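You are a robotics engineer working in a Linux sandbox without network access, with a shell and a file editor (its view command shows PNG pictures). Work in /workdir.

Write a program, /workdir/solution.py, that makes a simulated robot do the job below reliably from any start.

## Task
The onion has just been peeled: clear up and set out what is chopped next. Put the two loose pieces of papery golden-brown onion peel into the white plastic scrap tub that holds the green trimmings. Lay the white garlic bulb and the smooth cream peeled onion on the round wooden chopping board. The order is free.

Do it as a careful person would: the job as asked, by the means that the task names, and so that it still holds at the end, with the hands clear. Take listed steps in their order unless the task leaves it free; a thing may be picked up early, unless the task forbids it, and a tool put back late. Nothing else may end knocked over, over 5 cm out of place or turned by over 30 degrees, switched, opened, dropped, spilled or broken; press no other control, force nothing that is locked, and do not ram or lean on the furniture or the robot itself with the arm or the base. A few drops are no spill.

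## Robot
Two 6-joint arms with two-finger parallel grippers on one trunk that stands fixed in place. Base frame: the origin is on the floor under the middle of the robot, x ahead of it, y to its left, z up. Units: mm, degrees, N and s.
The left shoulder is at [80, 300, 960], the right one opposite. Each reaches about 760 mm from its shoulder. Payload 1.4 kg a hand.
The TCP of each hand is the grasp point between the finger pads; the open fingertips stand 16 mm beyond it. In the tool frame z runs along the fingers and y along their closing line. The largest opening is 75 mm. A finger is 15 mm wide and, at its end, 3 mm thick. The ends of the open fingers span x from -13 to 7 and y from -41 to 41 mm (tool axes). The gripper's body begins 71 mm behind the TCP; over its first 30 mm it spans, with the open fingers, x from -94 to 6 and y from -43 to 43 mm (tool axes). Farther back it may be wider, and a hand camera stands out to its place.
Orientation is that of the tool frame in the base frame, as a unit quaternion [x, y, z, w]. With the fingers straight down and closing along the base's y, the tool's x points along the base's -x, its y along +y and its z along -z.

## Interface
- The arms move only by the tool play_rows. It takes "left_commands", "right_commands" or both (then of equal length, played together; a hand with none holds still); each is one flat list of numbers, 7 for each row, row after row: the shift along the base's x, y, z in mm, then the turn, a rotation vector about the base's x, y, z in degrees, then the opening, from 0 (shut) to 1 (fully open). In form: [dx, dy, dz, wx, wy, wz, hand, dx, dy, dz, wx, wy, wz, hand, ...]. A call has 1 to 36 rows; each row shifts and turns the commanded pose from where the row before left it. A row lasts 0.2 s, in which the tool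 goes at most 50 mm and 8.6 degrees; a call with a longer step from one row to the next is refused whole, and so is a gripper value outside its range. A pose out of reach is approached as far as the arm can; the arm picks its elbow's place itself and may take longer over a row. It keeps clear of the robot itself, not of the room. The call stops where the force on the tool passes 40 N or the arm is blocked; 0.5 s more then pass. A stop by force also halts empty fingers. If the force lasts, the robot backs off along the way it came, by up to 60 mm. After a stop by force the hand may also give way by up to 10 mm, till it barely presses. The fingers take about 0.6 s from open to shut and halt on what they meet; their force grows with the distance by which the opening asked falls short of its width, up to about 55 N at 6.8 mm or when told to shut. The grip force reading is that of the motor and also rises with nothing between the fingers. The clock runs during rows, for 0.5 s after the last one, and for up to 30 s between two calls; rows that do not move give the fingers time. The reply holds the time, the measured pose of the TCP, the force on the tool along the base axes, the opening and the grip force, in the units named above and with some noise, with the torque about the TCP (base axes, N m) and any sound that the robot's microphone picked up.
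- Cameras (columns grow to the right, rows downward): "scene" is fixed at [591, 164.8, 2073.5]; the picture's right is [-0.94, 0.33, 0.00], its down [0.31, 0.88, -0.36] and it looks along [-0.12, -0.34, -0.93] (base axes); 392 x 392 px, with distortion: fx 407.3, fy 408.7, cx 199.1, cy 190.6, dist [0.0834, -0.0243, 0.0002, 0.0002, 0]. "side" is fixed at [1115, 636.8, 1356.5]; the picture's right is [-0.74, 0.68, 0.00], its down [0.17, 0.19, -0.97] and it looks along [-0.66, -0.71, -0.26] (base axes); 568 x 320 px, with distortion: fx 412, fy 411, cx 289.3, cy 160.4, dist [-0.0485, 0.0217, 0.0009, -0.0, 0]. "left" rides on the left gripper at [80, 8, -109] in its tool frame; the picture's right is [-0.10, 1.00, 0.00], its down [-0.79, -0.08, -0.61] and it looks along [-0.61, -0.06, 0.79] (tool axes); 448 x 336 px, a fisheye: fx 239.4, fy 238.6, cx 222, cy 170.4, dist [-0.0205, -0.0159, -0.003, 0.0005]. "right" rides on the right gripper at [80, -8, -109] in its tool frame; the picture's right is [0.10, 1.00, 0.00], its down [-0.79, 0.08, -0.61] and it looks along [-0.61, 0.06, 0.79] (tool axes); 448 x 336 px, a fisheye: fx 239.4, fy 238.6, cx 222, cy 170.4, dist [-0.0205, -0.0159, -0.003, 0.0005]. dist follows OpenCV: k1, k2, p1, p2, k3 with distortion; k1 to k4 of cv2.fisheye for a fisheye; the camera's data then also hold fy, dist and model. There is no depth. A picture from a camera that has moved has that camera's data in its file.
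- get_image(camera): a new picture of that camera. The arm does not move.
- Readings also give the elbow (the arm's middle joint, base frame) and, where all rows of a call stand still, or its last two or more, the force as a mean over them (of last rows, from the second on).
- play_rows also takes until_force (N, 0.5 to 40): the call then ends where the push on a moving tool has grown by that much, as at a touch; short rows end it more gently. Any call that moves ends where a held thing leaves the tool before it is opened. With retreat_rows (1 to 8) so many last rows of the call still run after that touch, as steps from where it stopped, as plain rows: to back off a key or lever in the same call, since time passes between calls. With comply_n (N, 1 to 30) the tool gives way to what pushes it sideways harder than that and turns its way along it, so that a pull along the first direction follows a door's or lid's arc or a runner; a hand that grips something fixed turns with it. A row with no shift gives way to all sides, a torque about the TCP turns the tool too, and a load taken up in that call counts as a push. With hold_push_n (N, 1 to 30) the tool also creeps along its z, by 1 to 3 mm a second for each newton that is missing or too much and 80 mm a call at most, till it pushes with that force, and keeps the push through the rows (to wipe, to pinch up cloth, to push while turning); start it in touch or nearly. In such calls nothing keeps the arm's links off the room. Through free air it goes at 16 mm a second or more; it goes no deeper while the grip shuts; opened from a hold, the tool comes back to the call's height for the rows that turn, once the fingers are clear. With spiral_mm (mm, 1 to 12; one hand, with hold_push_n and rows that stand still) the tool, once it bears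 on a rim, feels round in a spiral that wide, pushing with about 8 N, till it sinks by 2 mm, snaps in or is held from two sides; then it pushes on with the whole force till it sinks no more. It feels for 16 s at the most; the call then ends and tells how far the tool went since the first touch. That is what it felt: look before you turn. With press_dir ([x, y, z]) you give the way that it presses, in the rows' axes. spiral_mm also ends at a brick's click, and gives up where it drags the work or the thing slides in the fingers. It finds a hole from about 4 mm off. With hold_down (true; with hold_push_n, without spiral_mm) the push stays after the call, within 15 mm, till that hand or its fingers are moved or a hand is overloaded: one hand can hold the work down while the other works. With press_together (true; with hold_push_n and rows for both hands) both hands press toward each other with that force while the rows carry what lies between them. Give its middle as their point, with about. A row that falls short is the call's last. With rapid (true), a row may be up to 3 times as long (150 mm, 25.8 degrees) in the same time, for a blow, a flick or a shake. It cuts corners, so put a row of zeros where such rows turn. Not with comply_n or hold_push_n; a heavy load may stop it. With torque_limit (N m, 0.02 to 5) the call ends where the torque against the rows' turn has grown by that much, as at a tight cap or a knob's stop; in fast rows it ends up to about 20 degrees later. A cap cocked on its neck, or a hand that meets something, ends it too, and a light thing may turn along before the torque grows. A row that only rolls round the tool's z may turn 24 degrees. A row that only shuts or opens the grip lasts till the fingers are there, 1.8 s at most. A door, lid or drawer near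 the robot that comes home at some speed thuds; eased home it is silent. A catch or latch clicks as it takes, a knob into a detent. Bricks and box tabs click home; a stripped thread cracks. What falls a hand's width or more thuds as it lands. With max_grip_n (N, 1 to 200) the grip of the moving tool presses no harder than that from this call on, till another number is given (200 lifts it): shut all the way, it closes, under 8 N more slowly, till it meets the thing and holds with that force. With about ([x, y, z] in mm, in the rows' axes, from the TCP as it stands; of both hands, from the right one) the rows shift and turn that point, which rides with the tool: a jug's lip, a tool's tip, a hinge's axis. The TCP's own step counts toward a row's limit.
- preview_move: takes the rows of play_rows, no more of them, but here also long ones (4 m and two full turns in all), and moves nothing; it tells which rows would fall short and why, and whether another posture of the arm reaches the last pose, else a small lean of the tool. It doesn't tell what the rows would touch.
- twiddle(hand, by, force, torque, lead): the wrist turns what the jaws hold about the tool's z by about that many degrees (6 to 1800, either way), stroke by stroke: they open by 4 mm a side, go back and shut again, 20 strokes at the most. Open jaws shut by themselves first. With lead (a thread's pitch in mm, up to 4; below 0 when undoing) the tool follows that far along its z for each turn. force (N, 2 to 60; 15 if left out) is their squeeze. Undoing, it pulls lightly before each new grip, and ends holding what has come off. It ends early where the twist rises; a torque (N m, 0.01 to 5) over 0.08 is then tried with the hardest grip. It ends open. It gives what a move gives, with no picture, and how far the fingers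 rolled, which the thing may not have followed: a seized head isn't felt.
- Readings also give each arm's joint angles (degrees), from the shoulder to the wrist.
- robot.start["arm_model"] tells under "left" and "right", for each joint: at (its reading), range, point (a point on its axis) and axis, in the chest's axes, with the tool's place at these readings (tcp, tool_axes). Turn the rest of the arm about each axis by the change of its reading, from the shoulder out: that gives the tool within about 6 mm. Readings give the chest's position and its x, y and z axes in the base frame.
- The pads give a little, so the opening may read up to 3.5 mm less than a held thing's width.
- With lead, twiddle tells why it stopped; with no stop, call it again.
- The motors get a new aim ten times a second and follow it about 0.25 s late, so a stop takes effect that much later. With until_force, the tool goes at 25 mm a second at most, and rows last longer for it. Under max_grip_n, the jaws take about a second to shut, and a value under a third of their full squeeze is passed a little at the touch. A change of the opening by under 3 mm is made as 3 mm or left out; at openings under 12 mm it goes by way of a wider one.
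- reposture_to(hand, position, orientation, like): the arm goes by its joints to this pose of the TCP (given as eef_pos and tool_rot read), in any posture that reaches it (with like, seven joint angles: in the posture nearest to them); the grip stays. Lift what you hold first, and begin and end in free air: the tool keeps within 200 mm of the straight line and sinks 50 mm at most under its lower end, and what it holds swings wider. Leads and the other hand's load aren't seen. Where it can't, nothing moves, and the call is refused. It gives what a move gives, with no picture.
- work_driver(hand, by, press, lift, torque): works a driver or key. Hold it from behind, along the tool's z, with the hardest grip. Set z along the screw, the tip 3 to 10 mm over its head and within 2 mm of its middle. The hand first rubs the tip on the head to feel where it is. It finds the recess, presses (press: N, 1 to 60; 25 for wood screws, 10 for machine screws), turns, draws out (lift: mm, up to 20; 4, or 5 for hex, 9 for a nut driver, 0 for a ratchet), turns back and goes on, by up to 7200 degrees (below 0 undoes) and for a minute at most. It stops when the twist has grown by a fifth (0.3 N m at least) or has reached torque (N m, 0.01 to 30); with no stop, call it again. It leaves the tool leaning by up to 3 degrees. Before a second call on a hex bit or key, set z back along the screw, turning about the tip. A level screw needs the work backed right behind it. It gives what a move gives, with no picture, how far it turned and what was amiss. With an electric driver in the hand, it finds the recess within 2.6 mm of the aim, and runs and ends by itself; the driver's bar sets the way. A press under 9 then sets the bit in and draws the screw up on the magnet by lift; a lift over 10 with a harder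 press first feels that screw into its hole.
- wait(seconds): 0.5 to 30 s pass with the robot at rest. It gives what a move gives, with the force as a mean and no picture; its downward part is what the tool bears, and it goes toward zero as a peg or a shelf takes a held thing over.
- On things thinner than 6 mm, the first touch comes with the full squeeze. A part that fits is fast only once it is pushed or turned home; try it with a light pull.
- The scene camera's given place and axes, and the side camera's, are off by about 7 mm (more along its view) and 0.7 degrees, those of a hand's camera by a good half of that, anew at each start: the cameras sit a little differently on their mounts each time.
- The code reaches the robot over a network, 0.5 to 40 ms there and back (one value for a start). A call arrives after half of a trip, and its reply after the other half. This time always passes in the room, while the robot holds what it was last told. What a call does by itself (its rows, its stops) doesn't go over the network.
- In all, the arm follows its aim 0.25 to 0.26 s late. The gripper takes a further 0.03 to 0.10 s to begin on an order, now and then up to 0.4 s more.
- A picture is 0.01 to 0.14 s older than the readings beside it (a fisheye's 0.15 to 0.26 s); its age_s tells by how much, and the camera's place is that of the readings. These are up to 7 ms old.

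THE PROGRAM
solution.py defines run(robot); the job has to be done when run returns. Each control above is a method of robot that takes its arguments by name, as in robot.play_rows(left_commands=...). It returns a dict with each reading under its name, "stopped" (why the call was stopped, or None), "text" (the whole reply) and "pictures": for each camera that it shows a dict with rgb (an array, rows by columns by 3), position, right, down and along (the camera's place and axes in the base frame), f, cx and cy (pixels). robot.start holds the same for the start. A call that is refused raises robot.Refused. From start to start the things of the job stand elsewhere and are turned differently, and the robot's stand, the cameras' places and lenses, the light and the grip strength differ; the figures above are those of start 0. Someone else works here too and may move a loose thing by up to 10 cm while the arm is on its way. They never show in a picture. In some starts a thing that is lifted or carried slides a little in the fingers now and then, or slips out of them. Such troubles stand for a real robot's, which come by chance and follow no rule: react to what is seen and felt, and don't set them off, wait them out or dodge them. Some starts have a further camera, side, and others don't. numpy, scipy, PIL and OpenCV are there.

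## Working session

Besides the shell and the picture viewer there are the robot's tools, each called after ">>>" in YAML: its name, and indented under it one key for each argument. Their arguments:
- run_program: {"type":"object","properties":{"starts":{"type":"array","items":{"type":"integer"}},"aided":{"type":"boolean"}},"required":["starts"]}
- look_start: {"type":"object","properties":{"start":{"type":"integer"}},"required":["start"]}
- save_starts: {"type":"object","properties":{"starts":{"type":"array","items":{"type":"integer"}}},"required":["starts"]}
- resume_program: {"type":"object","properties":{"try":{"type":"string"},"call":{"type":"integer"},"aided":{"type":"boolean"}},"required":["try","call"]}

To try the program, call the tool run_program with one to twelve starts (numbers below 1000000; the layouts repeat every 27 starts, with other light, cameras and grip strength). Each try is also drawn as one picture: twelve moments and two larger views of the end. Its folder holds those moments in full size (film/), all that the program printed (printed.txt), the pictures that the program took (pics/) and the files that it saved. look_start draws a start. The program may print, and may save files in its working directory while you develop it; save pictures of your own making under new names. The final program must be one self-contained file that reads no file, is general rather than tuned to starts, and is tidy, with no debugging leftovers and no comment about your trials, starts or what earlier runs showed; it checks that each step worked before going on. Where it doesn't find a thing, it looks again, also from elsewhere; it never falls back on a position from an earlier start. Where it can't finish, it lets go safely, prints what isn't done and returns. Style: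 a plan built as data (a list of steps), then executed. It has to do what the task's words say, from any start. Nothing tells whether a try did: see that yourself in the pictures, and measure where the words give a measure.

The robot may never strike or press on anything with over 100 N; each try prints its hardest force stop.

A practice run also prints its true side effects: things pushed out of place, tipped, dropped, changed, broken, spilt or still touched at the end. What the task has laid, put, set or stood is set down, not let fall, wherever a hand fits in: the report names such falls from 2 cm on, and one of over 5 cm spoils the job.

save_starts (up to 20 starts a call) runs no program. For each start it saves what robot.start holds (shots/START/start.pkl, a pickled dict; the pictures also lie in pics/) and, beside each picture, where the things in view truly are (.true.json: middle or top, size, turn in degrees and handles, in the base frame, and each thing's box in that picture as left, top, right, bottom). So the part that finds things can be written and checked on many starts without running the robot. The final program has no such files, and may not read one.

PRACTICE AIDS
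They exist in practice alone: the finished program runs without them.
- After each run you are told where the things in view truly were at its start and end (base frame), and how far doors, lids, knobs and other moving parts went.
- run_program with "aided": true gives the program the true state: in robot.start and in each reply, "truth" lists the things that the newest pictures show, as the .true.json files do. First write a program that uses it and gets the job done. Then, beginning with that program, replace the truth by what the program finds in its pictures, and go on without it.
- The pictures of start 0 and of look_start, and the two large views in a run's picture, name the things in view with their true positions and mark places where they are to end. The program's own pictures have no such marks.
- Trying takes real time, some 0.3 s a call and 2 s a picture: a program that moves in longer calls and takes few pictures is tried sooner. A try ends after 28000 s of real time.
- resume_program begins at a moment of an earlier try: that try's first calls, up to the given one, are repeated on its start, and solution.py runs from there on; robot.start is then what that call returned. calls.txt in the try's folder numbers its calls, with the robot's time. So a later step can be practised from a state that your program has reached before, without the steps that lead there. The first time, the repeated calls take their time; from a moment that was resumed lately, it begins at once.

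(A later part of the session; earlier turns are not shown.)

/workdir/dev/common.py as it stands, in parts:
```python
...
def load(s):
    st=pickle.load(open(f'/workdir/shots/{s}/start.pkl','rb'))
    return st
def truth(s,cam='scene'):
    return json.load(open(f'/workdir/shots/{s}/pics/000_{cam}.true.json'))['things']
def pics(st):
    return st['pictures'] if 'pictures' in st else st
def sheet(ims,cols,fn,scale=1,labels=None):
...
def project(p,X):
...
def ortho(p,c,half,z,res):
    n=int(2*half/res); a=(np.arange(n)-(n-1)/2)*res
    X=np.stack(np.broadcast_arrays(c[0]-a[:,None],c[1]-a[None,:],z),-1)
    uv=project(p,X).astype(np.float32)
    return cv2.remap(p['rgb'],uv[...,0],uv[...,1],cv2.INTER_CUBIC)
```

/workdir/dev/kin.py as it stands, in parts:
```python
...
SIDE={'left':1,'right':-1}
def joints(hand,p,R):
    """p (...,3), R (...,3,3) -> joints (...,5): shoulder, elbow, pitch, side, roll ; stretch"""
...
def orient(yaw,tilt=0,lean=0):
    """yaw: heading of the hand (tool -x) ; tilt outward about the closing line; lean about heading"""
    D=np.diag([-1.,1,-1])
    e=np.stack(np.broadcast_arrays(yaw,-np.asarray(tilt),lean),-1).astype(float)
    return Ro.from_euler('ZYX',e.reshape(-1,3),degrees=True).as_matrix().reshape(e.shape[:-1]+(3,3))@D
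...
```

View /tmp/a.png

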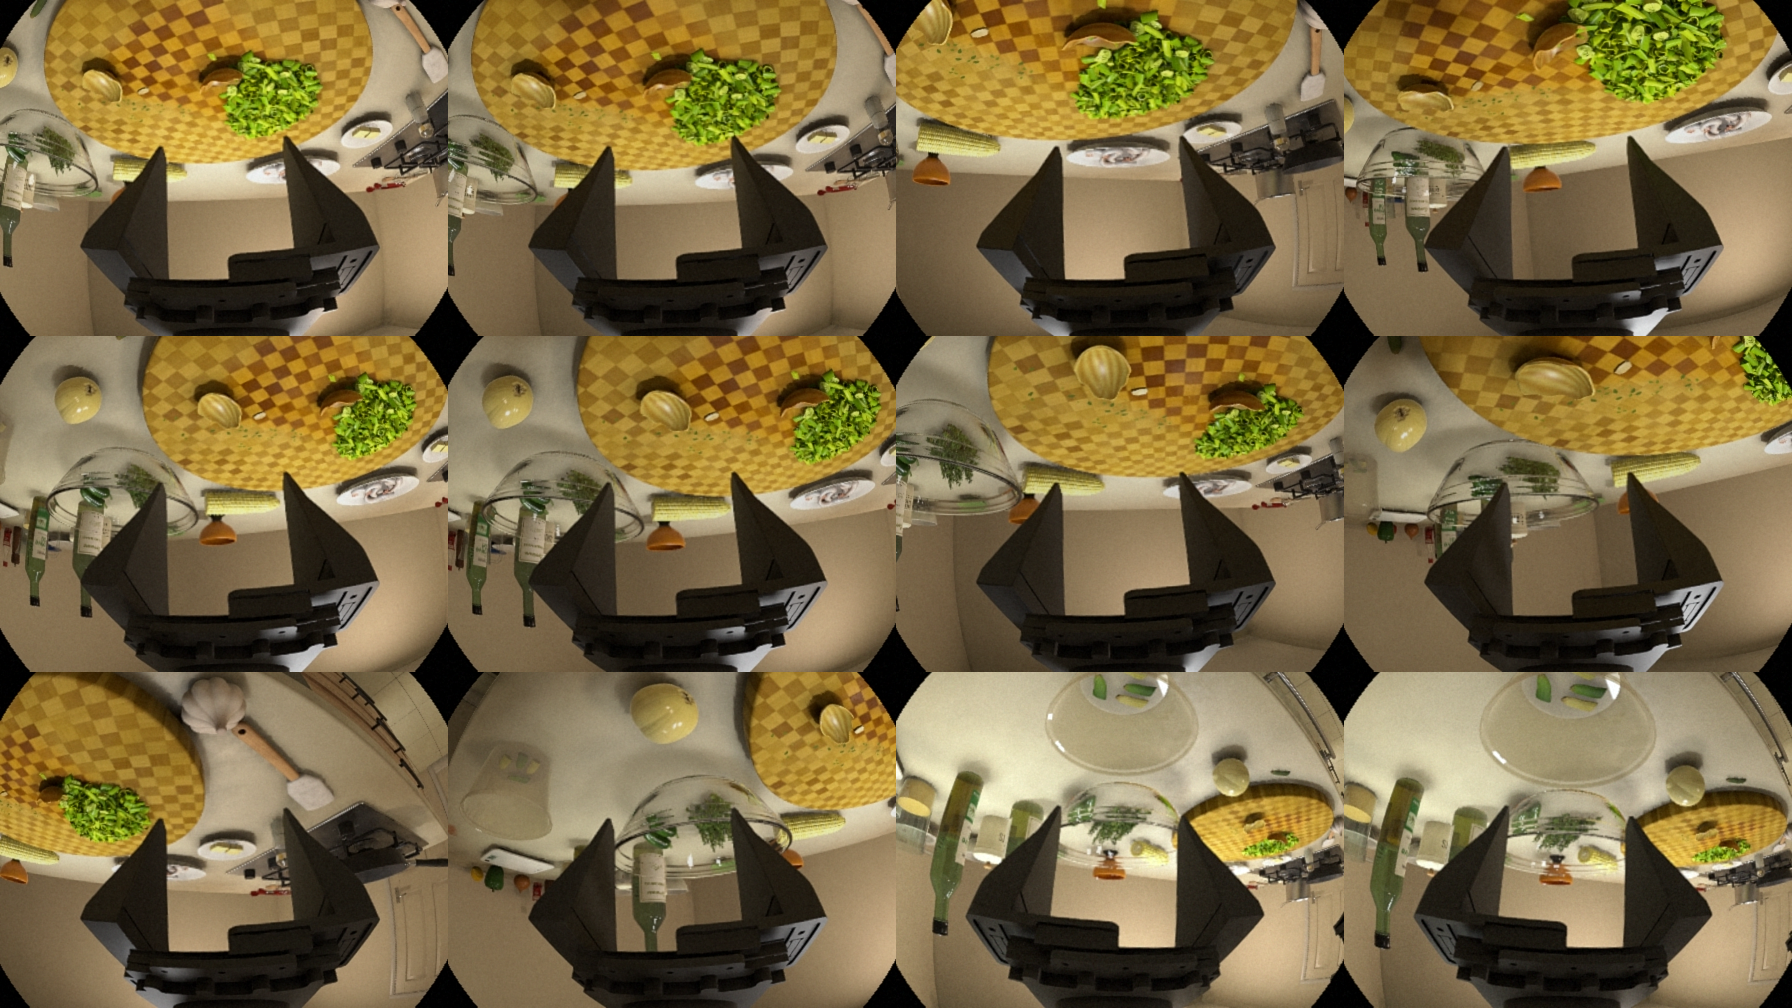

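```bash
cd /workdir/dev; cat > t_fft.py <<'E'
from common import *
from scipy.optimize import minimize, least_squares
np.set_printoptions(precision=2,suppress=True,linewidth=200)
for s in range(0,40,2):
    p=pics(load(s))['scene']; b=[t for t in truth(s) if 'board' in t['name']][0]['centre']
    im=ortho(p,b,280,940,1.0).astype(np.float32)+1
    sat=(im[...,0]-im[...,2])/im[...,0]
    m=(sat>0.55)
    m=cv2.morphologyEx(m.astype(np.uint8),cv2.MORPH_OPEN,np.ones((5,5)))
    n,l,stt,_=cv2.connectedComponentsWithStats(m); m=(l==1+np.argmax(stt[1:,4])).astype(np.uint8)
    c=max(cv2.findContours(m,0,1)[0],key=len)[:,0].astype(float)
    f=least_squares(lambda q:np.hypot(*(c-q[:2]).T)-q[2],[280,280,228],loss='cauchy',f_scale=1).x
    g=np.log(im[...,0]); g=(g-cv2.GaussianBlur(g,(0,0),12))*cv2.erode(m,np.ones((15,15)))*(im[...,0]>im[...,1])
    F=np.abs(np.fft.fftshift(np.fft.fft2(g,(4096,4096)))); F[:2048]=0; F[:,:2048]=0
    i,j=np.unravel_index(F.argmax(),F.shape); k=np.array([i,j])/4096-.5
    print(s,'off',f[:2]-279.5,'R %.1f'%f[2],'pitch %.2f'%(1/np.linalg.norm(k)/2**.5),'ratio %.2f'%(2*f[2]*np.linalg.norm(k)*2**.5),'ang %.1f'%np.degrees(np.arctan2(k[1],k[0])))
E
python3 t_fft.py
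```

```text
0 off [ -0.95 -19.47] R 225.9 pitch 19.48 ratio 23.19 ang 70.3
2 off [-2.89  5.84] R 227.1 pitch 19.32 ratio 23.51 ang 70.1
4 off [10.22  7.91] R 226.7 pitch 19.32 ratio 23.46 ang 71.3
6 off [11.23 10.71] R 226.7 pitch 19.40 ratio 23.36 ang 70.8
8 off [  1.88 -18.42] R 227.8 pitch 19.48 ratio 23.38 ang 70.3
10 off [10.35 -5.81] R 229.6 pitch 19.61 ratio 23.42 ang 71.4
12 off [17.27  8.8 ] R 224.2 pitch 19.08 ratio 23.50 ang 71.6
14 off [16.9   6.33] R 227.2 pitch 19.27 ratio 23.58 ang 69.8
16 off [24.03  2.72] R 226.1 pitch 19.24 ratio 23.50 ang 70.6
18 off [ 2.92 -8.09] R 229.0 pitch 19.53 ratio 23.45 ang 70.7
20 off [17.15 -3.75] R 225.7 pitch 19.28 ratio 23.41 ang 71.0
22 off [-1.33 26.92] R 224.3 pitch 19.24 ratio 23.32 ang 70.6
24 off [0.22 0.82] R 228.2 pitch 19.40 ratio 23.52 ang 70.8
26 off [-6.64 16.69] R 230.8 pitch 19.56 ratio 23.60 ang 69.9
28 off [-13.17   0.28] R 227.1 pitch 19.48 ratio 23.32 ang 70.3
30 off [-4.76 15.34] R 226.6 pitch 19.45 ratio 23.30 ang 71.2
32 off [-9.86  7.34] R 228.4 pitch 19.53 ratio 23.39 ang 70.7
34 off [8.79 0.54] R 226.9 pitch 19.45 ratio 23.34 ang 71.2
36 off [-10.4   14.03] R 225.9 pitch 19.36 ratio 23.34 ang 70.5
38 off [10.18  5.07] R 227.8 pitch 19.32 ratio 23.58 ang 71.3
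```

```bash
cd /workdir/dev; cat > t_lat.py <<'E'
from common import *
from scipy.optimize import least_squares
from scipy.spatial.transform import Rotation as Ro
from scipy import ndimage as nd
import sys
np.set_printoptions(precision=1,suppress=True,linewidth=200)
def moved(p,x):
    R=Ro.from_rotvec(x[3:6],degrees=True).as_matrix(); q=dict(p)
    q['position']=p['position']+x[:3]
    for k in('right','down','along'): q[k]=R@p[k]
    return q
def corners(p,b,ang):
    im=ortho(p,b,260,940,1.0).astype(np.float32)+8
    g=np.log(im[...,0]+im[...,1]); g=cv2.GaussianBlur(g,(0,0),3.0)
    gxx=cv2.Sobel(g,-1,2,0)/4; gyy=cv2.Sobel(g,-1,0,2)/4; gxy=cv2.Sobel(g,-1,1,1)/4
    sad=np.sqrt(np.maximum(gxy**2-gxx*gyy,0))*9
    wood=((im[...,0]-im[...,2])/im[...,0]>0.45)&(im[...,0]>im[...,1])
    pk=(sad==cv2.dilate(sad,np.ones((11,11))))&(sad>0.02)&(cv2.erode(wood.astype(np.uint8),np.ones((9,9)))>0)
    i,j=np.nonzero(pk); k=(i>2)&(j>2)&(i<517)&(j<517); i,j=i[k],j[k]
    di=(sad[i-1,j]-sad[i+1,j])/(2*(sad[i-1,j]-2*sad[i,j]+sad[i+1,j])); dj=(sad[i,j-1]-sad[i,j+1])/(2*(sad[i,j-1]-2*sad[i,j]+sad[i,j+1]))
    X=np.stack([b[0]-(i+di-259.5),b[1]-(j+dj-259.5),940+0*i],-1)
    uv=project(p,X); h,w=p['rgb'].shape[:2]
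    k=(uv[:,0]>4)&(uv[:,1]>4)&(uv[:,0]<w-4)&(uv[:,1]<h-4)
    return X[k],im
if __name__=='__main__':
    st,log=pickle.load(open('../runs/003_start1/log.pkl','rb'))
    b=np.array([636,400,940.]); ims=[]
    for i in (0,1,4,6,8,10):
        t,c,r=log[i]; p=r['pictures'][c]
        X,im=corners(p,b,0); im=(im-8).astype(np.uint8)
        for x in X: cv2.circle(im,(int(round(259.5-(x[1]-b[1]))),int(round(259.5-(x[0]-b[0])))),2,(0,0,255),-1)
        ims.append(im)
    sheet(ims,3,'/tmp/a.png')
E
python3 t_lat.py
```

```text
(no output)
```

View /tmp/a.png

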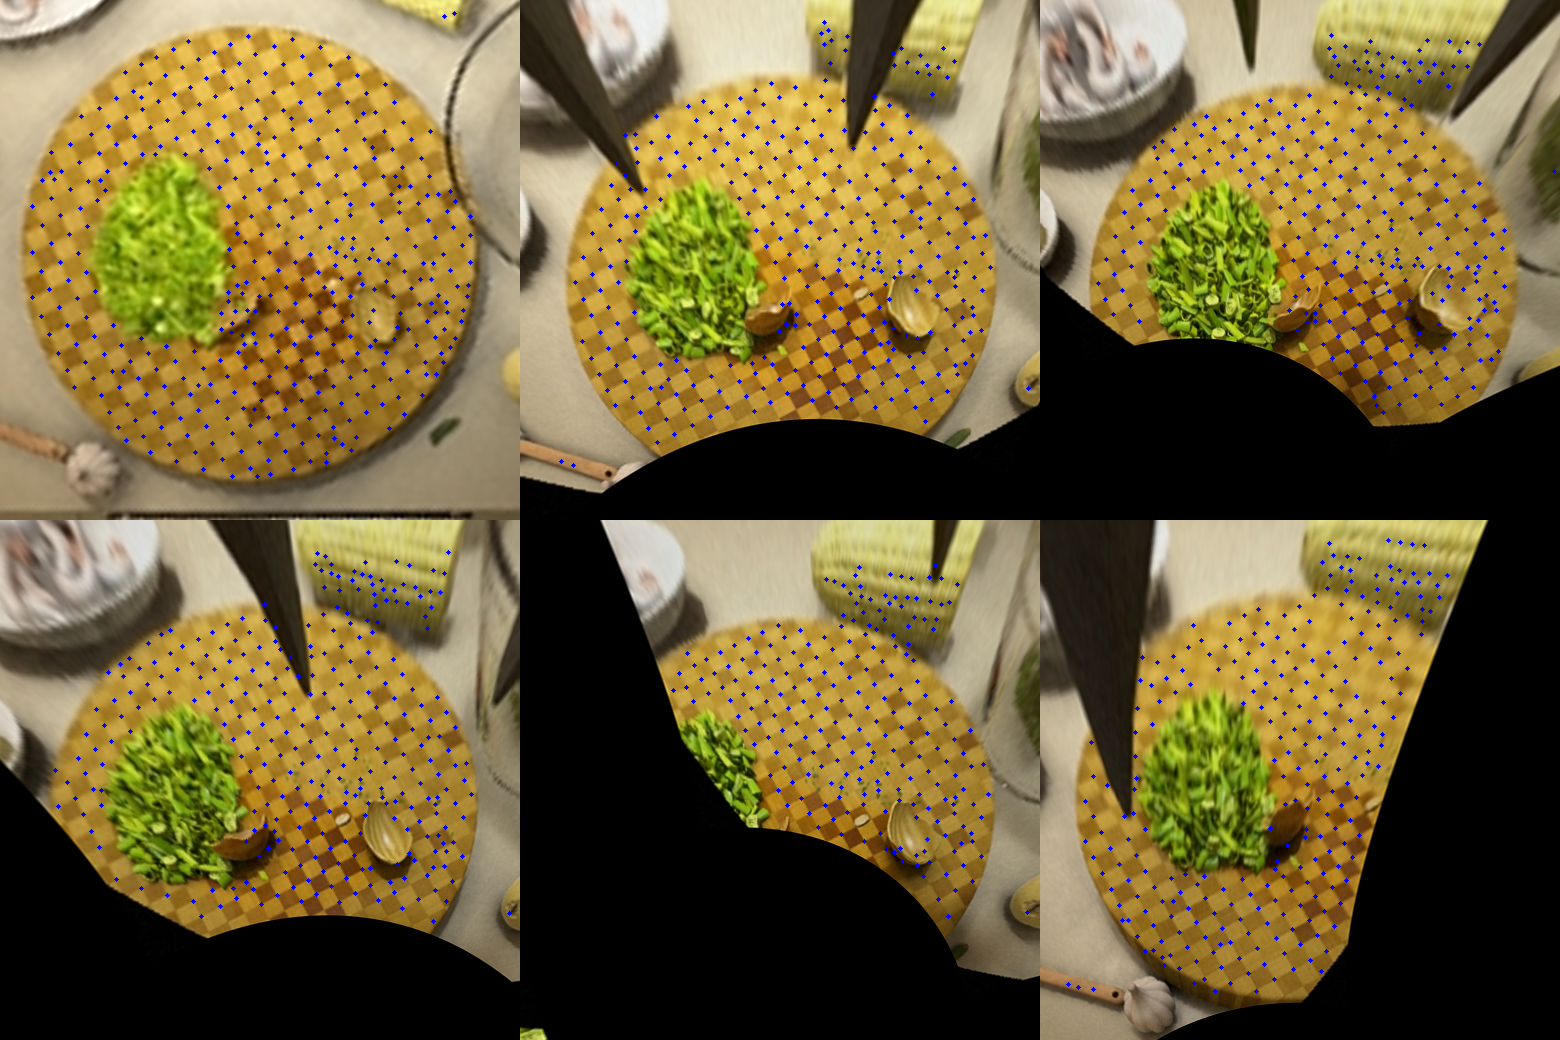

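```bash
cd /workdir/dev; cat > vis.py <<'E'
import itertools
import cv2
import numpy as np
from scipy.optimize import least_squares
from scipy.spatial.transform import Rotation as Ro
BOARD_Z=940.; BOARD_R=228.; COUNTER_Z=910.
def turn(v): return Ro.from_rotvec(v,degrees=True).as_matrix()
def blur(a,s): return cv2.GaussianBlur(np.asarray(a,np.float32),(0,0),s)
class View:
    def __init__(s,pic,position=None,axes=None):
        s.pic=pic; s.rgb=pic['rgb']
        s.position=np.array(pic['position'],float) if position is None else position
        s.axes=np.array([pic['right'],pic['down'],pic['along']],float) if axes is None else axes
        s.K=np.array([[pic['f'],0,pic['cx']],[0,pic.get('fy',pic['f']),pic['cy']],[0,0,1.]])
        s.dist=np.array(pic.get('dist',np.zeros(5)),float); s.fisheye=pic.get('model')=='fisheye'
    def moved(s,shift,rot=(0,0,0)): return View(s.pic,s.position+shift,s.axes@turn(rot).T)
    def project(s,X):
        c=(np.asarray(X,float)-s.position)@s.axes.T; x,y,z=c[...,0],c[...,1],c[...,2]; d=s.dist
        if s.fisheye:
            r=np.hypot(x,y)+1e-9; t=np.minimum(np.arctan2(r,z),1.4); t2=t*t
            k=t*(1+t2*(d[0]+t2*(d[1]+t2*(d[2]+t2*d[3]))))/r; x,y=x*k,y*k
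        else:
            z=np.maximum(z,1.); x,y=x/z,y/z; r2=x*x+y*y; q=np.minimum(r2,1.); k=1+q*(d[0]+q*(d[1]+q*d[4]))
            x,y=x*k+2*d[2]*x*y+d[3]*(r2+2*x*x),y*k+d[2]*(r2+2*y*y)+2*d[3]*x*y
        return np.stack([x*s.K[0,0]+s.K[0,2],y*s.K[1,1]+s.K[1,2]],-1)
    def rays(s,uv):
        uv=np.asarray(uv,float); f=cv2.fisheye.undistortPoints if s.fisheye else cv2.undistortPoints
        n=f(uv.reshape(-1,1,2).copy(),s.K,s.dist).reshape(uv.shape)
        d=np.concatenate([n,np.ones_like(n[...,:1])],-1)@s.axes
        return d/np.linalg.norm(d,axis=-1,keepdims=True)
    def on_plane(s,uv,z):
        d=s.rays(uv); return s.position+d*((z-s.position[2])/np.minimum(d[...,2:],-1e-3))
    def sample(s,X,image=None):
        uv=s.project(X).astype(np.float32)
        return cv2.remap(s.rgb.astype(np.float32) if image is None else image,uv,None,cv2.INTER_LINEAR)
def grid(c,half,step,z):
    a=np.arange(-half,half+step/2,step)
    return np.stack(np.broadcast_arrays(c[0]-a[:,None],c[1]-a[None,:],float(z)),-1)
def wood(im):
    r,g,b=np.moveaxis(im.astype(np.float32),-1,0)
    return (r-b>0.5*r)&(r>1.04*g)&(r>45)
def find_board(v):
    X=grid((600,150),700,2,BOARD_Z); im=v.sample(X); r,g,b=np.moveaxis(im,-1,0)
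    m=cv2.morphologyEx(((np.maximum(r,g)-b>0.55*np.maximum(r,g))&(r>45)).astype(np.uint8),cv2.MORPH_OPEN,np.ones((5,5)))
    c=max(cv2.findContours(m,0,1)[0],key=cv2.contourArea)[:,0]; P=X[c[:,1],c[:,0],:2]
    f=least_squares(lambda q:np.hypot(*(P-q).T)-BOARD_R+1,P.mean(0),loss='soft_l1',f_scale=2).x
    return least_squares(lambda q:np.hypot(*(P-q).T)-BOARD_R+1,f,loss='cauchy',f_scale=2).x
def pattern(im,step):
    w=cv2.erode(wood(im).astype(np.uint8),np.ones((3,3))).astype(np.float32)
    g=np.log(im[...,0]+im[...,1]+10); sm=lambda a,s:blur(a*w,s/step)/(blur(w,s/step)+1e-3)
    h=sm(g,1.8)-sm(g,11)
    return h/np.sqrt(sm(h*h,14)+0.02**2)*w,w
def classes(im):
    r,g,b=np.moveaxis(im,-1,0); top=np.maximum(r,g)+1
    sat=np.clip(((top-b)/top-0.42)*5,0,1); green=np.clip((g-r)/top*10+0.5,0,1)*sat
    return np.stack([sat-green,green],-1).astype(np.float32)
class BoardMap:
    def __init__(s,v):
        s.view=v; s.centre=find_board(v)
        s.X=grid(s.centre,260,2,BOARD_Z); s.im=v.sample(s.X); s.pat,s.w=pattern(s.im,2)
        s.on=np.hypot(*np.moveaxis(s.X[...,:2]-s.centre,-1,0))<BOARD_R-4; s.pat*=s.on
    def refine(s,v,prior):
        for it in range(3):
            pat,w=pattern(v.sample(s.X),2); P=[];Q=[]
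            near=np.hypot(*np.moveaxis(s.X[...,:2]-v.position[:2],-1,0))<4.5*(v.position[2]-BOARD_Z)
            good=cv2.blur(w*s.w*s.on*near,(21,21))
            for i,j in itertools.product(range(20,242,11),repeat=2):
                if good[i,j]<0.7: continue
                c=cv2.matchTemplate(s.pat[i-15:i+16,j-15:j+16],pat[i-10:i+11,j-10:j+11],cv2.TM_CCOEFF_NORMED)
                a,b=np.unravel_index(c.argmax(),c.shape)
                if c[a,b]<0.6 or min(a,b)<1 or max(a,b)>9: continue
                d=[a-5+(c[a-1,b]-c[a+1,b])/(2*(c[a-1,b]-2*c[a,b]+c[a+1,b])),b-5+(c[a,b-1]-c[a,b+1])/(2*(c[a,b-1]-2*c[a,b]+c[a,b+1]))]
                P.append(s.X[i,j]); Q.append(s.X[i,j]-[2*d[0],2*d[1],0])
            if len(P)<6: return None,0,0
            uv=v.project(np.array(P)); Q=np.array(Q)
            def res(x):
                m=v.moved(x[:3],x[3:]); return np.r_[(m.on_plane(uv,BOARD_Z)-Q)[:,:2].ravel(),(m.position-prior.position)/30]
            f=least_squares(res,np.zeros(6),loss='cauchy',f_scale=1.0); v=v.moved(f.x[:3],f.x[3:])
        e=np.hypot(*f.fun[:-3].reshape(-1,2).T)
        return v,int((e<2).sum()),np.median(e)
    def likeness(s,v):
        im=v.sample(s.X); w=cv2.erode((wood(im)&wood(s.im)&s.on).astype(np.uint8),np.ones((3,3))).astype(np.float32)
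        out=[]
        for f in (lambda a:np.log(a[...,0]+10),lambda a:np.log((a[...,0]+10)/(a[...,1]+10))):
            a,b=[blur(f(i)*w,1.2)/(blur(w,1.2)+1e-3)-blur(f(i)*w,15)/(blur(w,15)+1e-3) for i in (im,s.im)]
            out.append((a*b*w).sum()/np.sqrt((a*a*w).sum()*(b*b*w).sum()+1e-9))
        return np.mean(out)
    def locate(s,v,span=7.5,reach=45,keep=6):
        step=4; n=int(reach/step); X=grid(s.centre,240,step,BOARD_Z)
        ref=s.view.sample(grid(s.centre,240+n*step,step,BOARD_Z))
        def feat(im):
            seen=cv2.erode((im.max(-1)>45).astype(np.uint8),np.ones((3,3)))[...,None]
            return np.dstack([pattern(im,step)[0]*.7,classes(im)-[.5,.15]]).astype(np.float32)*seen
        ref=feat(ref); rgb=v.rgb.astype(np.float32); found=[]
        d=np.hypot(*np.moveaxis(X[...,:2]-v.position[:2],-1,0)); h=v.position[2]-BOARD_Z
        wt=(1/(1+(d/(2*h))**4)).astype(np.float32)[...,None]
        a=np.arange(-span,span+.1,1.5); b=np.arange(-(span//3)*3,span+.1,3)
        for rot in itertools.product(a,a,b):
            m=v.moved(0,rot); f=feat(m.sample(X,rgb))
            c=cv2.matchTemplate(ref,f*wt,cv2.TM_CCORR)/np.sqrt((f*f*wt).sum()*(wt[...,0]*(f[...,1]!=0)).sum()+1)
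            i,j=np.unravel_index(c.argmax(),c.shape); found.append((c[i,j],rot,(step*(n-i),step*(n-j),0)))
        found.sort(reverse=True); best=(0,None)
        for sc,rot,shift in found[:keep]:
            m,cnt,e=s.refine(v.moved(shift,rot),v)
            if m is None: continue
            l=s.likeness(m)
            if l>best[0]: best=(l,m,cnt,e,sc)
        return best
E
cat > t_reg.py <<'E'
from common import *
from vis import *
import time,sys
np.set_printoptions(precision=1,suppress=True,linewidth=200)
st,log=pickle.load(open(sys.argv[1]+'/log.pkl','rb'))
sc=View(log[0][2]['pictures']['scene']); b=[t['centre'] for t in log[0][2]['truth'] if 'board' in t['name']][0]
c=find_board(sc); sc=sc.moved(np.r_[b[:2]-c,0]); M=BoardMap(sc); print(c,M.centre)
out=[]
for t,c,r in log[1:]:
    if c=='scene': continue
    v=View(r['pictures'][c]); t0=time.time(); f=M.locate(v)
    if f[1] is None: print(t,'none'); continue
    m=f[1]; tcp=lambda v:v.position+np.array([0,-2.7,135.4])@v.axes
    print(c,t,'like %.2f n %d e %.2f sc %.2f'%(f[0],*f[2:]),'dcam',m.position-v.position,'rot',Ro.from_matrix(m.axes.T@v.axes).as_rotvec(degrees=True),'dtcp',tcp(m)-tcp(v),'%.1fs'%(time.time()-t0))
    out.append(m)
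pickle.dump((sc,out),open(sys.argv[1]+'/reg.pkl','wb'))
E
python3 t_reg.py ../runs/003_start1
```

```text
[639.  409.3] [636.  400.1]
left [578. 411. 950.] like 0.68 n 180 e 0.35 sc 0.60 dcam [-3.9  8.3 -0.1] rot [ 0.7 -2.1 -2.4] dtcp [-1.3  3.6  4.5] 4.0s
left [578. 411. 950.] like 0.71 n 174 e 0.36 sc 0.56 dcam [-3.6  8.5  0.2] rot [ 0.6 -2.  -2.4] dtcp [-1.1  3.8  4.8] 3.7s
left [578. 411. 950.] like 0.78 n 143 e 0.32 sc 0.56 dcam [-6.4  8.   1.1] rot [ 0.6 -1.1 -2.5] dtcp [-2.7  3.3  4.1] 3.5s
left [578. 411. 950.] like 0.62 n 162 e 0.29 sc 0.60 dcam [-0.8  7.6  0.7] rot [ 1.1 -2.6 -2.5] dtcp [-1.2  2.6  5.6] 3.6s
left [575. 275. 951.] like 0.71 n 176 e 0.28 sc 0.63 dcam [-1.2  7.7 -0.6] rot [ 0.2 -2.2 -2.5] dtcp [0.1 2.4 4.2] 4.0s
left [575. 275. 951.] like 0.71 n 153 e 0.30 sc 0.56 dcam [-1.   8.  -0.4] rot [ 0.2 -2.2 -2.6] dtcp [0.2 2.6 4.4] 4.0s
left [575. 275. 951.] like 0.73 n 172 e 0.28 sc 0.59 dcam [-3.4  7.9  1.1] rot [ 0.5 -1.3 -2.6] dtcp [-0.9  2.5  4.3] 4.2s
left [575. 275. 951.] like 0.80 n 117 e 0.24 sc 0.59 dcam [1.8 5.9 1.2] rot [ 0.6 -2.8 -2.6] dtcp [0.1 1.1 6. ] 4.0s
left [420. 560. 936.] like 0.80 n 166 e 0.29 sc 0.65 dcam [-7.6  7.5  0.2] rot [ 1.  -1.8 -2.8] dtcp [-3.   3.1  4.6] 4.0s
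left [420. 560. 936.] like 0.76 n 141 e 0.34 sc 0.64 dcam [-6.8  7.7 -0.5] rot [ 0.8 -1.8 -2.8] dtcp [-2.2  3.3  3.8] 3.7s
left [420. 560. 936.] like 0.85 n 58 e 0.27 sc 0.64 dcam [-9.1  6.6  2.2] rot [ 0.5 -0.9 -2.4] dtcp [-4.   3.7  4.3] 3.5s
left [420. 560. 936.] like 0.58 n 153 e 0.35 sc 0.54 dcam [-4.4  8.8  0.7] rot [ 1.8 -2.  -2.5] dtcp [-2.8  4.   5.8] 4.2s
left [512. 118. 936.] like 0.83 n 127 e 0.28 sc 0.59 dcam [ 1.3  6.1 -0.9] rot [-0.2 -2.2 -2.6] dtcp [0.7 0.7 3.7] 3.9s
left [512. 118. 936.] like 0.79 n 107 e 0.25 sc 0.56 dcam [ 1.7  6.  -0.8] rot [-0.2 -2.2 -2.6] dtcp [1.1 0.6 3.7] 3.6s
left [512. 118. 936.] like 0.65 n 147 e 0.35 sc 0.53 dcam [-0.2  5.9  0.4] rot [ 0.3 -1.4 -2.6] dtcp [0.4 0.  3.6] 3.8s
left [512. 118. 936.] like 0.90 n 28 e 0.32 sc 0.58 dcam [3.2 1.8 1.9] rot [ 0.1 -2.9 -2.5] dtcp [ 0.2 -1.8  5.9] 3.3s
right [478. -86. 952.] like 0.31 n 133 e 0.66 sc 0.43 dcam [-4.8 11.6 -0.2] rot [ 1.9 -2.6 -2.9] dtcp [0.6 7.5 6.9] 4.0s
right [478. -86. 952.] like 0.27 n 115 e 0.74 sc 0.41 dcam [-5.1 12.   0.6] rot [ 1.9 -2.6 -3. ] dtcp [0.3 7.9 7.7] 3.9s
right [478. -86. 952.] like 0.39 n 63 e 1.33 sc 0.37 dcam [-8.4 10.8  7.2] rot [ 1.1 -1.4 -2.6] dtcp [-2.7  7.9 11. ] 3.8s
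right [478. -86. 952.] like 0.24 n 50 e 0.60 sc 0.41 dcam [-2.4 12.9  0.5] rot [ 2.8 -3.3 -2.5] dtcp [-0.3  8.4  8.7] 3.6s
```

```bash
cd /workdir; cat > dev/explore2.py <<'E'
import pickle
def run(robot):
    np.set_printoptions(precision=1,suppress=True,linewidth=200)
    st=robot.start; log=[]
    cmd={h:[np.array(st[h+'_eef_pos']),Ro.from_quat(st[h+'_tool_rot']).as_matrix()] for h in SIDE}
    fix={h:[np.zeros(3),np.eye(3)] for h in SIDE}; last={}; op={h:1.0 for h in SIDE}
    def move(h,p,R,g=None,step=30,quiet=True,**kw):
        g=op[h] if g is None else g; op[h]=g
        p=np.array(p,float); p0,R0=cmd[h]; w=Ro.from_matrix(R@R0.T).as_rotvec(degrees=True)
        n=int(max(1,np.ceil(np.linalg.norm(p-p0)/step),np.ceil(np.linalg.norm(w)/6)))
        rows=[*((p-p0)/n),*(w/n),g]*n+[0,0,0,0,0,0,g]*1
        r=robot.play_rows(**{h+'_commands':[float(a) for a in rows]},**kw); cmd[h]=[p,R]; last[h]=r
        if r['stopped'] or not quiet: print(h,'stopped',r['stopped'],'w',r[h+'_width'],'gf',r[h+'_gripper_force'],r[h+'_contact_force'],r['text'] if r['stopped'] else '')
        return r
    def pose(h):
        r=last[h]; return np.array(r[h+'_eef_pos'])+fix[h][0],fix[h][1]@Ro.from_quat(r[h+'_tool_rot']).as_matrix()
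    def go(h,p,R,n=0,**kw):
        p=np.array(p,float); move(h,p-fix[h][0],fix[h][1].T@R,**kw)
        for i in range(n):
            e=p-pose(h)[0]; print('   resid',e)
            if np.abs(e).max()<1.2: break
            move(h,cmd[h][0]+e*0.8,cmd[h][1])
        if n: print('   final',p-pose(h)[0],last[h][h+'_contact_force'])
    def snap(c,tag):
        r=robot.get_image(camera=c); r['arm']=last.get(c); log.append((tag,c,r)); return r
    def look(h,tag,span=1.5):
        r=snap(h,tag); v=View(r['pictures'][h]); lp=np.array(last[h][h+'_eef_pos'])
        g=View(v.pic,lp+fix[h][0]+fix[h][1]@(v.position-lp),v.axes@fix[h][1].T)
        f=M.locate(g,span,12 if span<2 else 40)
        if f[1] is None: print('   no reg'); return r
        m=f[1]; Rf=m.axes.T@v.axes; pf=m.position+Rf@(lp-v.position)-lp
        print('  look',tag,'like %.2f n %d'%(f[0],f[2]),pf,Ro.from_matrix(Rf).as_rotvec(degrees=True))
        if f[2]>20: fix[h]=[pf,Rf]
        r['reg']=(m.position,m.axes); return r
    def tell(r,n):
        for t in r['truth']:
            if t['name']==n: print('     truth',n,t['centre'],t['yaw'],t['tilt'])
    for h in SIDE:
        p=cmd[h][0].copy(); p[2]=1010; r=move(h,p,orient(0,0))
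    for h in SIDE:
        s=SIDE[h]; move(h,[60+280*np.cos(.9),s*(300+280*np.sin(.9)),1080],orient(s*50,25))
    r=snap('scene','clear'); th=r['truth']
    get=lambda n:[t for t in th if t['name']==n]
    sc=View(r['pictures']['scene']); b=np.array(get('round chopping board')[0]['centre'])
    sc=sc.moved(np.r_[b[:2]-find_board(sc),0]); M=BoardMap(sc)
    h='left'; S=np.array([60,300.])
    go(h,[480,350,1080],orient(0,40)); look(h,'first',7.5)
    for g in (0.75,0.5,0.25,0.0,1.0):
        move(h,*cmd[h],g=g); move(h,*cmd[h],quiet=False); snap(h,'open%.2f'%g)
    for t,dz,F,back in [(get('onion peel')[1],0,4,0),(get('onion peel')[0],0,4,0),(get('peeled onion')[0],0,10,0),(get('garlic bulb')[0],0,10,0)]:
        c=np.array(t['centre']); v=c[:2]-S; rr=np.linalg.norm(v); az=np.degrees(np.arctan2(v[1],v[0])); n=t['name']
        yaw=az; tilt=35 if rr>480 else 22
        if 'peel' in n.split():
            d=(t['yaw']-az+90)%180-90; yaw=az+np.clip(d,-35,35); z=960
        else: z=c[2]+2
        if 'garlic' in n: yaw=-10; tilt=20
        R=orient(yaw,tilt); p=np.r_[c[:2],z]+R[:,0]*[4,4,0]; print(n,c,t['yaw'],'yaw',yaw,'tilt',tilt,joints(h,p,R))
        u=np.r_[v/rr,0]; side=np.array([-u[1],u[0],0])
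        for k in (-1,1,0):
            go(h,p+[0,0,100]-u*50+side*35*k,orient(az,35)); look(h,'stereo '+n)
        go(h,p+[0,0,50]-u*10,R); look(h,'hover '+n)
        go(h,p+[0,0,10],R,2,step=12); look(h,'low '+n)
        go(h,p,R,3,step=6); r=look(h,'at '+n); tell(r,n)
        move(h,*cmd[h],g=0.0,max_grip_n=F,quiet=False); move(h,*cmd[h],quiet=False); r=look(h,'shut '+n); tell(r,n)
        go(h,p+[0,0,45],R,step=10,quiet=False); r=look(h,'lift '+n); tell(r,n)
        if 'side' in st['pictures']: snap('side','lift')
        go(h,p+[0,0,2],R,2,step=8,quiet=False); r=snap(h,'down'); tell(r,n)
        move(h,*cmd[h],g=1.0,quiet=False); go(h,p+[0,0,70]-u*20,R,step=12); r=snap(h,'after'); tell(r,n)
    pickle.dump((st,log),open('log.pkl','wb'))
E
cat dev/kin.py dev/vis.py dev/explore2.py > solution.py
```

```text
(no output)
```

>>> run_program:
  starts: [1]
  aided: true

```text
start 1: the program ran to its end; ended at 151 s after 133 calls; force stops 0; side effects: none; picture: runs/004_start1/film.png
truly, at the start (base frame, mm): onion peel middle [578.0, 411.0, 950.0], turned 137.0 degrees; scrap tub middle [478.0, -86.0, 952.0], turned -162.0 degrees; onion peel middle [575.0, 275.0, 951.0], turned -158.0 degrees; garlic bulb middle [420.0, 560.0, 936.0], turned -90.0 degrees; round chopping board middle [636.0, 400.0, 925.0], turned -155.0 degrees; peeled onion middle [512.0, 118.0, 936.0], turned -89.0 degrees; green onion trimming middle [460.0, 206.0, 912.0], turned -55.0 degrees; dishwasher start button middle [392.0, 170.0, 771.0], slid to -0.0 (shut 0.0, open 2.0); dishwasher program dial middle [383.0, 450.0, 777.0], turned to 0.0 degrees (shut 0.0, open 240.0); dishwasher power button middle [392.0, 510.0, 771.0], slid to -0.0 (shut 0.0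, open 2.0); green onion trimming middle [457.0, -89.0, 916.0], turned -77.0 degrees; green onion trimming middle [491.0, -110.0, 916.0], turned -152.0 degrees; green onion trimming middle [474.0, -70.0, 916.0], turned -67.0 degrees; green onion trimming middle [492.0, -69.0, 916.0], turned -82.0 degrees; kitchen scale tare button middle [604.0, -575.0, 929.0], slid to -0.0 (shut 0.0, open 2.0); bag of flour middle [619.0, -335.0, 614.0], turned -85.0 degrees
truly, at the end (base frame, mm): onion peel middle [578.0, 418.0, 952.0], turned 143.0 degrees; scrap tub middle [478.0, -86.0, 952.0], turned -162.0 degrees; onion peel middle [575.0, 274.0, 951.0], turned -158.0 degrees; garlic bulb middle [420.0, 559.0, 936.0], turned -90.0 degrees; round chopping board middle [636.0, 400.0, 925.0], turned -155.0 degrees; peeled onion middle [509.0, 116.0, 936.0], turned -89.0 degrees; silicone spatula middle [475.0, 700.0, 916.0], turned 70.0 degrees; dishwasher power button middle [392.0, 510.0, 771.0], slid to -0.0 (shut 0.0, open 2.0); dishwasher program dial middle [383.0, 450.0, 777.0], turned to 0.0 degrees (shut 0.0, open 240.0); salt shaker middle [600.0, 785.0, 954.0], turned -90.0 degrees; green onion trimming middle [460.0, 206.0, 912.0], turned -55.0 degrees; butter pat middle [734.0, 726.0, 923.0]; saucer middle [735.0, 745.0, 920.0], turned -90.0 degrees; hob front left knob middle [540.0, 915.0, 930.0], turned to 0.0 degrees (shut 0.0, open 160.0); butter pat middle [735.0, 763.0, 923.0]; dishwasher start button middle [392.0, 170.0, 771.0], slid to -0.0 (shut 0.0, open 2.0)
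truly, parts that move: dishwasher start button slides from 0 (shut) to 2 (open) mm: -0 at the start, -0 to -0 on the way, -0 at the end; dishwasher program dial turns from 0 (shut) to 240 (open) degrees: 0 at the start, 0 to 0 on the way, 0 at the end; dishwasher power button slides from 0 (shut) to 2 (open) mm: -0 at the start, -0 to -0 on the way, -0 at the end; kitchen scale tare button slides from 0 (shut) to 2 (open) mm: -0 at the start, -0 to -0 on the way, -0 at the end; hob front left knob turns from 0 (shut) to 160 (open) degrees: 0 at the start, 0 to 0 on the way, 0 at the end
7.6]
   resid [-0.3 -0.1  0.2]
   final [-0.3 -0.1  0.2] [0.1, 0.6, 2.7]
  look low peeled onion like 0.20 n 7 [6.8 6.5 4.9] [-2.1 -2.7 -5.2]
   resid [-1.5 -0.3 -7.1]
   resid [ 0.  -0.6 -0.5]
   final [ 0.  -0.6 -0.5] [1.2, -0.1, 1.9]
   no reg
     truth peeled onion [512.0, 118.0, 936.0] -89.0 21
left stopped None w 55.4 gf 8.6 [0.1, 0.9, 1.2] 
left stopped None w 55.4 gf 8.6 [-0.6, 0.7, 1.7] 
   no reg
     truth peeled onion [512.0, 117.0, 936.0] -89.0 21
left stopped None w 55.4 gf 8.9 [-2.8, 1.9, -2.3] 
  look lift peeled onion like 0.53 n 44 [2.8 0.7 3.8] [-0.1 -2.  -2.7]
     truth peeled onion [509.0, 117.0, 976.0] -89.0 20
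left stopped None w 55.4 gf 9.4 [0.9, 0.6, 1.4] 
   resid [ 1.7 -1.4 -2.9]
   resid [ 0.8 -0.9  1.1]
   final [ 0.8 -0.9  1.1] [0.3, 0.8, -0.2]
     truth peeled onion [510.0, 116.0, 938.0] -89.0 20
left stopped None w 75.1 gf 0.1 [1.5, -1.0, 0.5] 
     truth peeled onion [509.0, 116.0, 936.0] -89.0 21
garlic bulb [420. 560. 936.] -90.0 yaw -10 tilt 20 (array([ 37.6,  32.4,  71.8,  62. , -14.6,  45.9]), np.float64(451.33508223085954))
  look stereo garlic bulb like 0.73 n 164 [-1.9  1.8  4.7] [ 0.9 -1.6 -2.7]
  look stereo garlic bulb like 0.70 n 131 [-3.4  2.9  4.7] [ 1.5 -1.4 -2.3]
  look stereo garlic bulb like 0.72 n 151 [-3.2  3.9  4.6] [ 1.1 -1.7 -2.5]
  look hover garlic bulb like 0.51 n 89 [-0.1  4.6  2.7] [ 0.5 -2.6 -2.5]
   resid [-0.9  0.7 -5.8]
   resid [-1.2 -0.1 -1.4]
   final [-0.6  0.4  0.2] [-0.2, 0.0, 0.4]
  look low garlic bulb like 0.40 n 42 [0.6 5.1 2.8] [ 0.4 -2.6 -2.5]
   resid [-0.8  0.9 -2.8]
   resid [-0.6  0.5 -1.5]
   resid [-0.8  0.3 -0.8]
   final [-0.8  0.3 -0.8] [0.3, 0.8, 0.5]
  look at garlic bulb like 0.34 n 31 [0.4 5.4 2.7] [ 0.4 -2.5 -2.4]
     truth garlic bulb [420.0, 560.0, 936.0] -90.0 0
left stopped None w 54.8 gf 11.7 [-4.3, -3.0, 0.2] 
left stopped None w 54.8 gf 11.7 [-4.7, -4.1, 0.0] 
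  look shut garlic bulb like 0.28 n 28 [1.2 5.7 2.4] [ 0.4 -2.5 -2.6]
     truth garlic bulb [420.0, 560.0, 936.0] -90.0 0
left stopped None w 54.8 gf 11.1 [-4.6, -3.2, -2.4] 
  look lift garlic bulb like 0.34 n 67 [-0.9  5.7  2.5] [ 0.4 -2.6 -2.4]
     truth garlic bulb [419.0, 560.0, 985.0] -90.0 0
left stopped None w 54.8 gf 11.3 [0.8, 1.8, 1.7] 
   resid [-1.9 -1.5 -2.4]
   resid [-0.1  0.   2.7]
   final [-0.1 -0.1  2.6] [-0.9, -1.0, -1.3]
     truth garlic bulb [420.0, 560.0, 936.0] -90.0 1
left stopped None w 74.8 gf 0.0 [-1.5, -1.2, -1.4] 
     truth garlic bulb [420.0, 559.0, 936.0] -90.0 0
```

```bash
cd /workdir; head -n 70 runs/004_start1/printed.txt; cd dev; python3 -c "
from common import *
st,log=pickle.load(open('../runs/004_start1/log.pkl','rb'))
L=[(t,r['pictures'][c]['rgb']) for t,c,r in log if c!='scene' and c!='side']
sel=[x for x in L if x[0] in('open0.50','open0.00') or x[0].split()[0] in('hover','at','lift')][:12]
sheet([x[1] for x in sel],4,'/tmp/a.png',1,[x[0] for x in sel])
"
```

```text
  look first like 0.66 n 191 [-1.2  2.7  5.9] [ 1.1 -2.2 -2.3]
left stopped None w 56.0 gf 0.0 [-2.0, -1.0, -1.4] 
left stopped None w 38.0 gf 0.1 [-3.7, -0.3, -2.1] 
left stopped None w 19.1 gf 0.0 [-4.5, 1.0, -2.9] 
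left stopped None w 0.0 gf 43.5 [-3.5, -0.5, -2.9] 
left stopped None w 75.1 gf 0.1 [-3.0, -0.4, -2.6] 
onion peel [575. 275. 951.] -158.0 yaw 21.999999999999986 tilt 35 (array([ -6. ,  34.3,  68. ,  46. ,  15.6, -23.6]), np.float64(459.4510536620458))
  look stereo onion peel like 0.72 n 156 [0.2 1.9 4.4] [ 0.3 -2.1 -2.7]
  look stereo onion peel like 0.64 n 166 [0.3 1.  4.9] [ 0.5 -2.2 -2.7]
  look stereo onion peel like 0.70 n 167 [0.3 2.2 4.3] [ 0.3 -2.1 -2.7]
  look hover onion peel like 0.59 n 156 [-0.1  2.5  3.8] [ 0.1 -1.4 -2.7]
   resid [-0.5 -0.6 -6.4]
   resid [-0.1 -0.1 -0.9]
   final [-0.1 -0.1 -0.9] [0.4, 0.5, 1.4]
  look low onion peel like 0.54 n 82 [0.4 2.4 4.4] [ 0.1 -1.3 -2.6]
   resid [-0.1  0.2 -4.8]
   resid [-0.5 -0.1 -0.9]
   final [-0.5 -0.1 -0.9] [0.4, 0.5, 2.2]
  look at onion peel like 0.47 n 58 [0.6 2.2 4.3] [ 0.1 -1.3 -2.6]
     truth onion peel [578.0, 411.0, 950.0] 137.0 36
     truth onion peel [575.0, 275.0, 951.0] -158.0 0
left stopped None w 40.3 gf 8.1 [0.6, 0.1, 0.3] 
left stopped None w 40.3 gf 7.7 [0.9, 0.2, 2.2] 
  look shut onion peel like 0.48 n 64 [0.5 2.4 4.3] [ 0.1 -1.3 -2.7]
     truth onion peel [578.0, 411.0, 950.0] 137.0 36
     truth onion peel [575.0, 274.0, 951.0] -158.0 0
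left stopped None w 40.3 gf 7.3 [-7.7, 1.1, -3.1] 
  look lift onion peel like 0.49 n 117 [-0.1  2.1  4. ] [ 0.1 -1.4 -2.7]
     truth onion peel [578.0, 411.0, 950.0] 137.0 36
     truth onion peel [574.0, 274.0, 997.0] -158.0 0
left stopped None w 40.6 gf 6.2 [5.4, -0.8, 1.5] 
   resid [-1.3 -0.4  1.6]
   resid [-1.  -0.2  1.6]
   final [0.  0.4 1.4] [5.7, -0.5, 2.0]
     truth onion peel [578.0, 411.0, 950.0] 137.0 36
     truth onion peel [576.0, 274.0, 951.0] -158.0 0
left stopped None w 74.5 gf 0.1 [2.5, -0.5, 0.5] 
     truth onion peel [578.0, 411.0, 950.0] 137.0 36
     truth onion peel [576.0, 274.0, 951.0] -158.0 0
onion peel [578. 411. 950.] 137.0 yaw -22.9052429229879 tilt 35 (array([ 16.4,  41.3,  56.1,  54.2, -21.3,  33.8]), np.float64(481.4415806760088))
  look stereo onion peel like 0.67 n 168 [-0.3  1.6  4.4] [ 0.6 -1.8 -2.7]
  look stereo onion peel like 0.69 n 178 [-1.2  2.4  4.8] [ 0.8 -1.9 -2.6]
  look stereo onion peel like 0.68 n 173 [-1.1  3.6  4.7] [ 0.6 -1.9 -2.5]
  look hover onion peel like 0.57 n 145 [0.2 2.4 4.8] [ 0.7 -2.7 -2.5]
   resid [ 1.   0.9 -7.6]
   resid [-0.3  0.4 -0.8]
   final [-0.3  0.4 -0.8] [-0.2, -0.3, 1.7]
  look low onion peel like 0.46 n 75 [0.8 2.6 5.1] [ 0.6 -2.7 -2.6]
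   resid [-0.9 -0.  -2. ]
   resid [-1.9 -0.7 -2.2]
   resid [-3.1 -0.7  0.5]
   final [-1.8 -1.   0.7] [10.2, 3.6, 3.7]
  look at onion peel like 0.45 n 46 [1.4 3.2 5.1] [ 0.7 -2.6 -2.7]
     truth onion peel [578.0, 411.0, 950.0] 138.0 34
     truth onion peel [575.0, 274.0, 951.0] -158.0 0
left stopped None w 40.9 gf 6.6 [2.3, 0.2, 0.8] 
left stopped None w 40.9 gf 6.9 [2.8, 1.5, 1.3] 
  look shut onion peel like 0.45 n 41 [1.1 2.9 4.7] [ 0.5 -2.6 -2.8]
     truth onion peel [576.0, 407.0, 951.0] 138.0 26
     truth onion peel [575.0, 274.0, 951.0] -158.0 0
left stopped None w 40.9 gf 7.2 [-7.5, -2.6, -3.6] 
  look lift onion peel like 0.47 n 117 [-0.4  2.5  4.9] [ 0.6 -2.8 -2.6]
     truth onion peel [576.0, 407.0, 1004.0] 138.0 26
     truth onion peel [575.0, 274.0, 951.0] -158.0 0
left stopped None w 40.9 gf 6.8 [6.8, 2.0, 2.4] 
   resid [-1.1  0.5  3.4]
   resid [-0.1  0.7  3.2]
   final [-0.4  0.3 -1.1] [-3.3, -1.3, -3.1]
     truth onion peel [578.0, 408.0, 955.0] 138.0 27
     truth onion peel [575.0, 274.0, 951.0] -158.0 0
```

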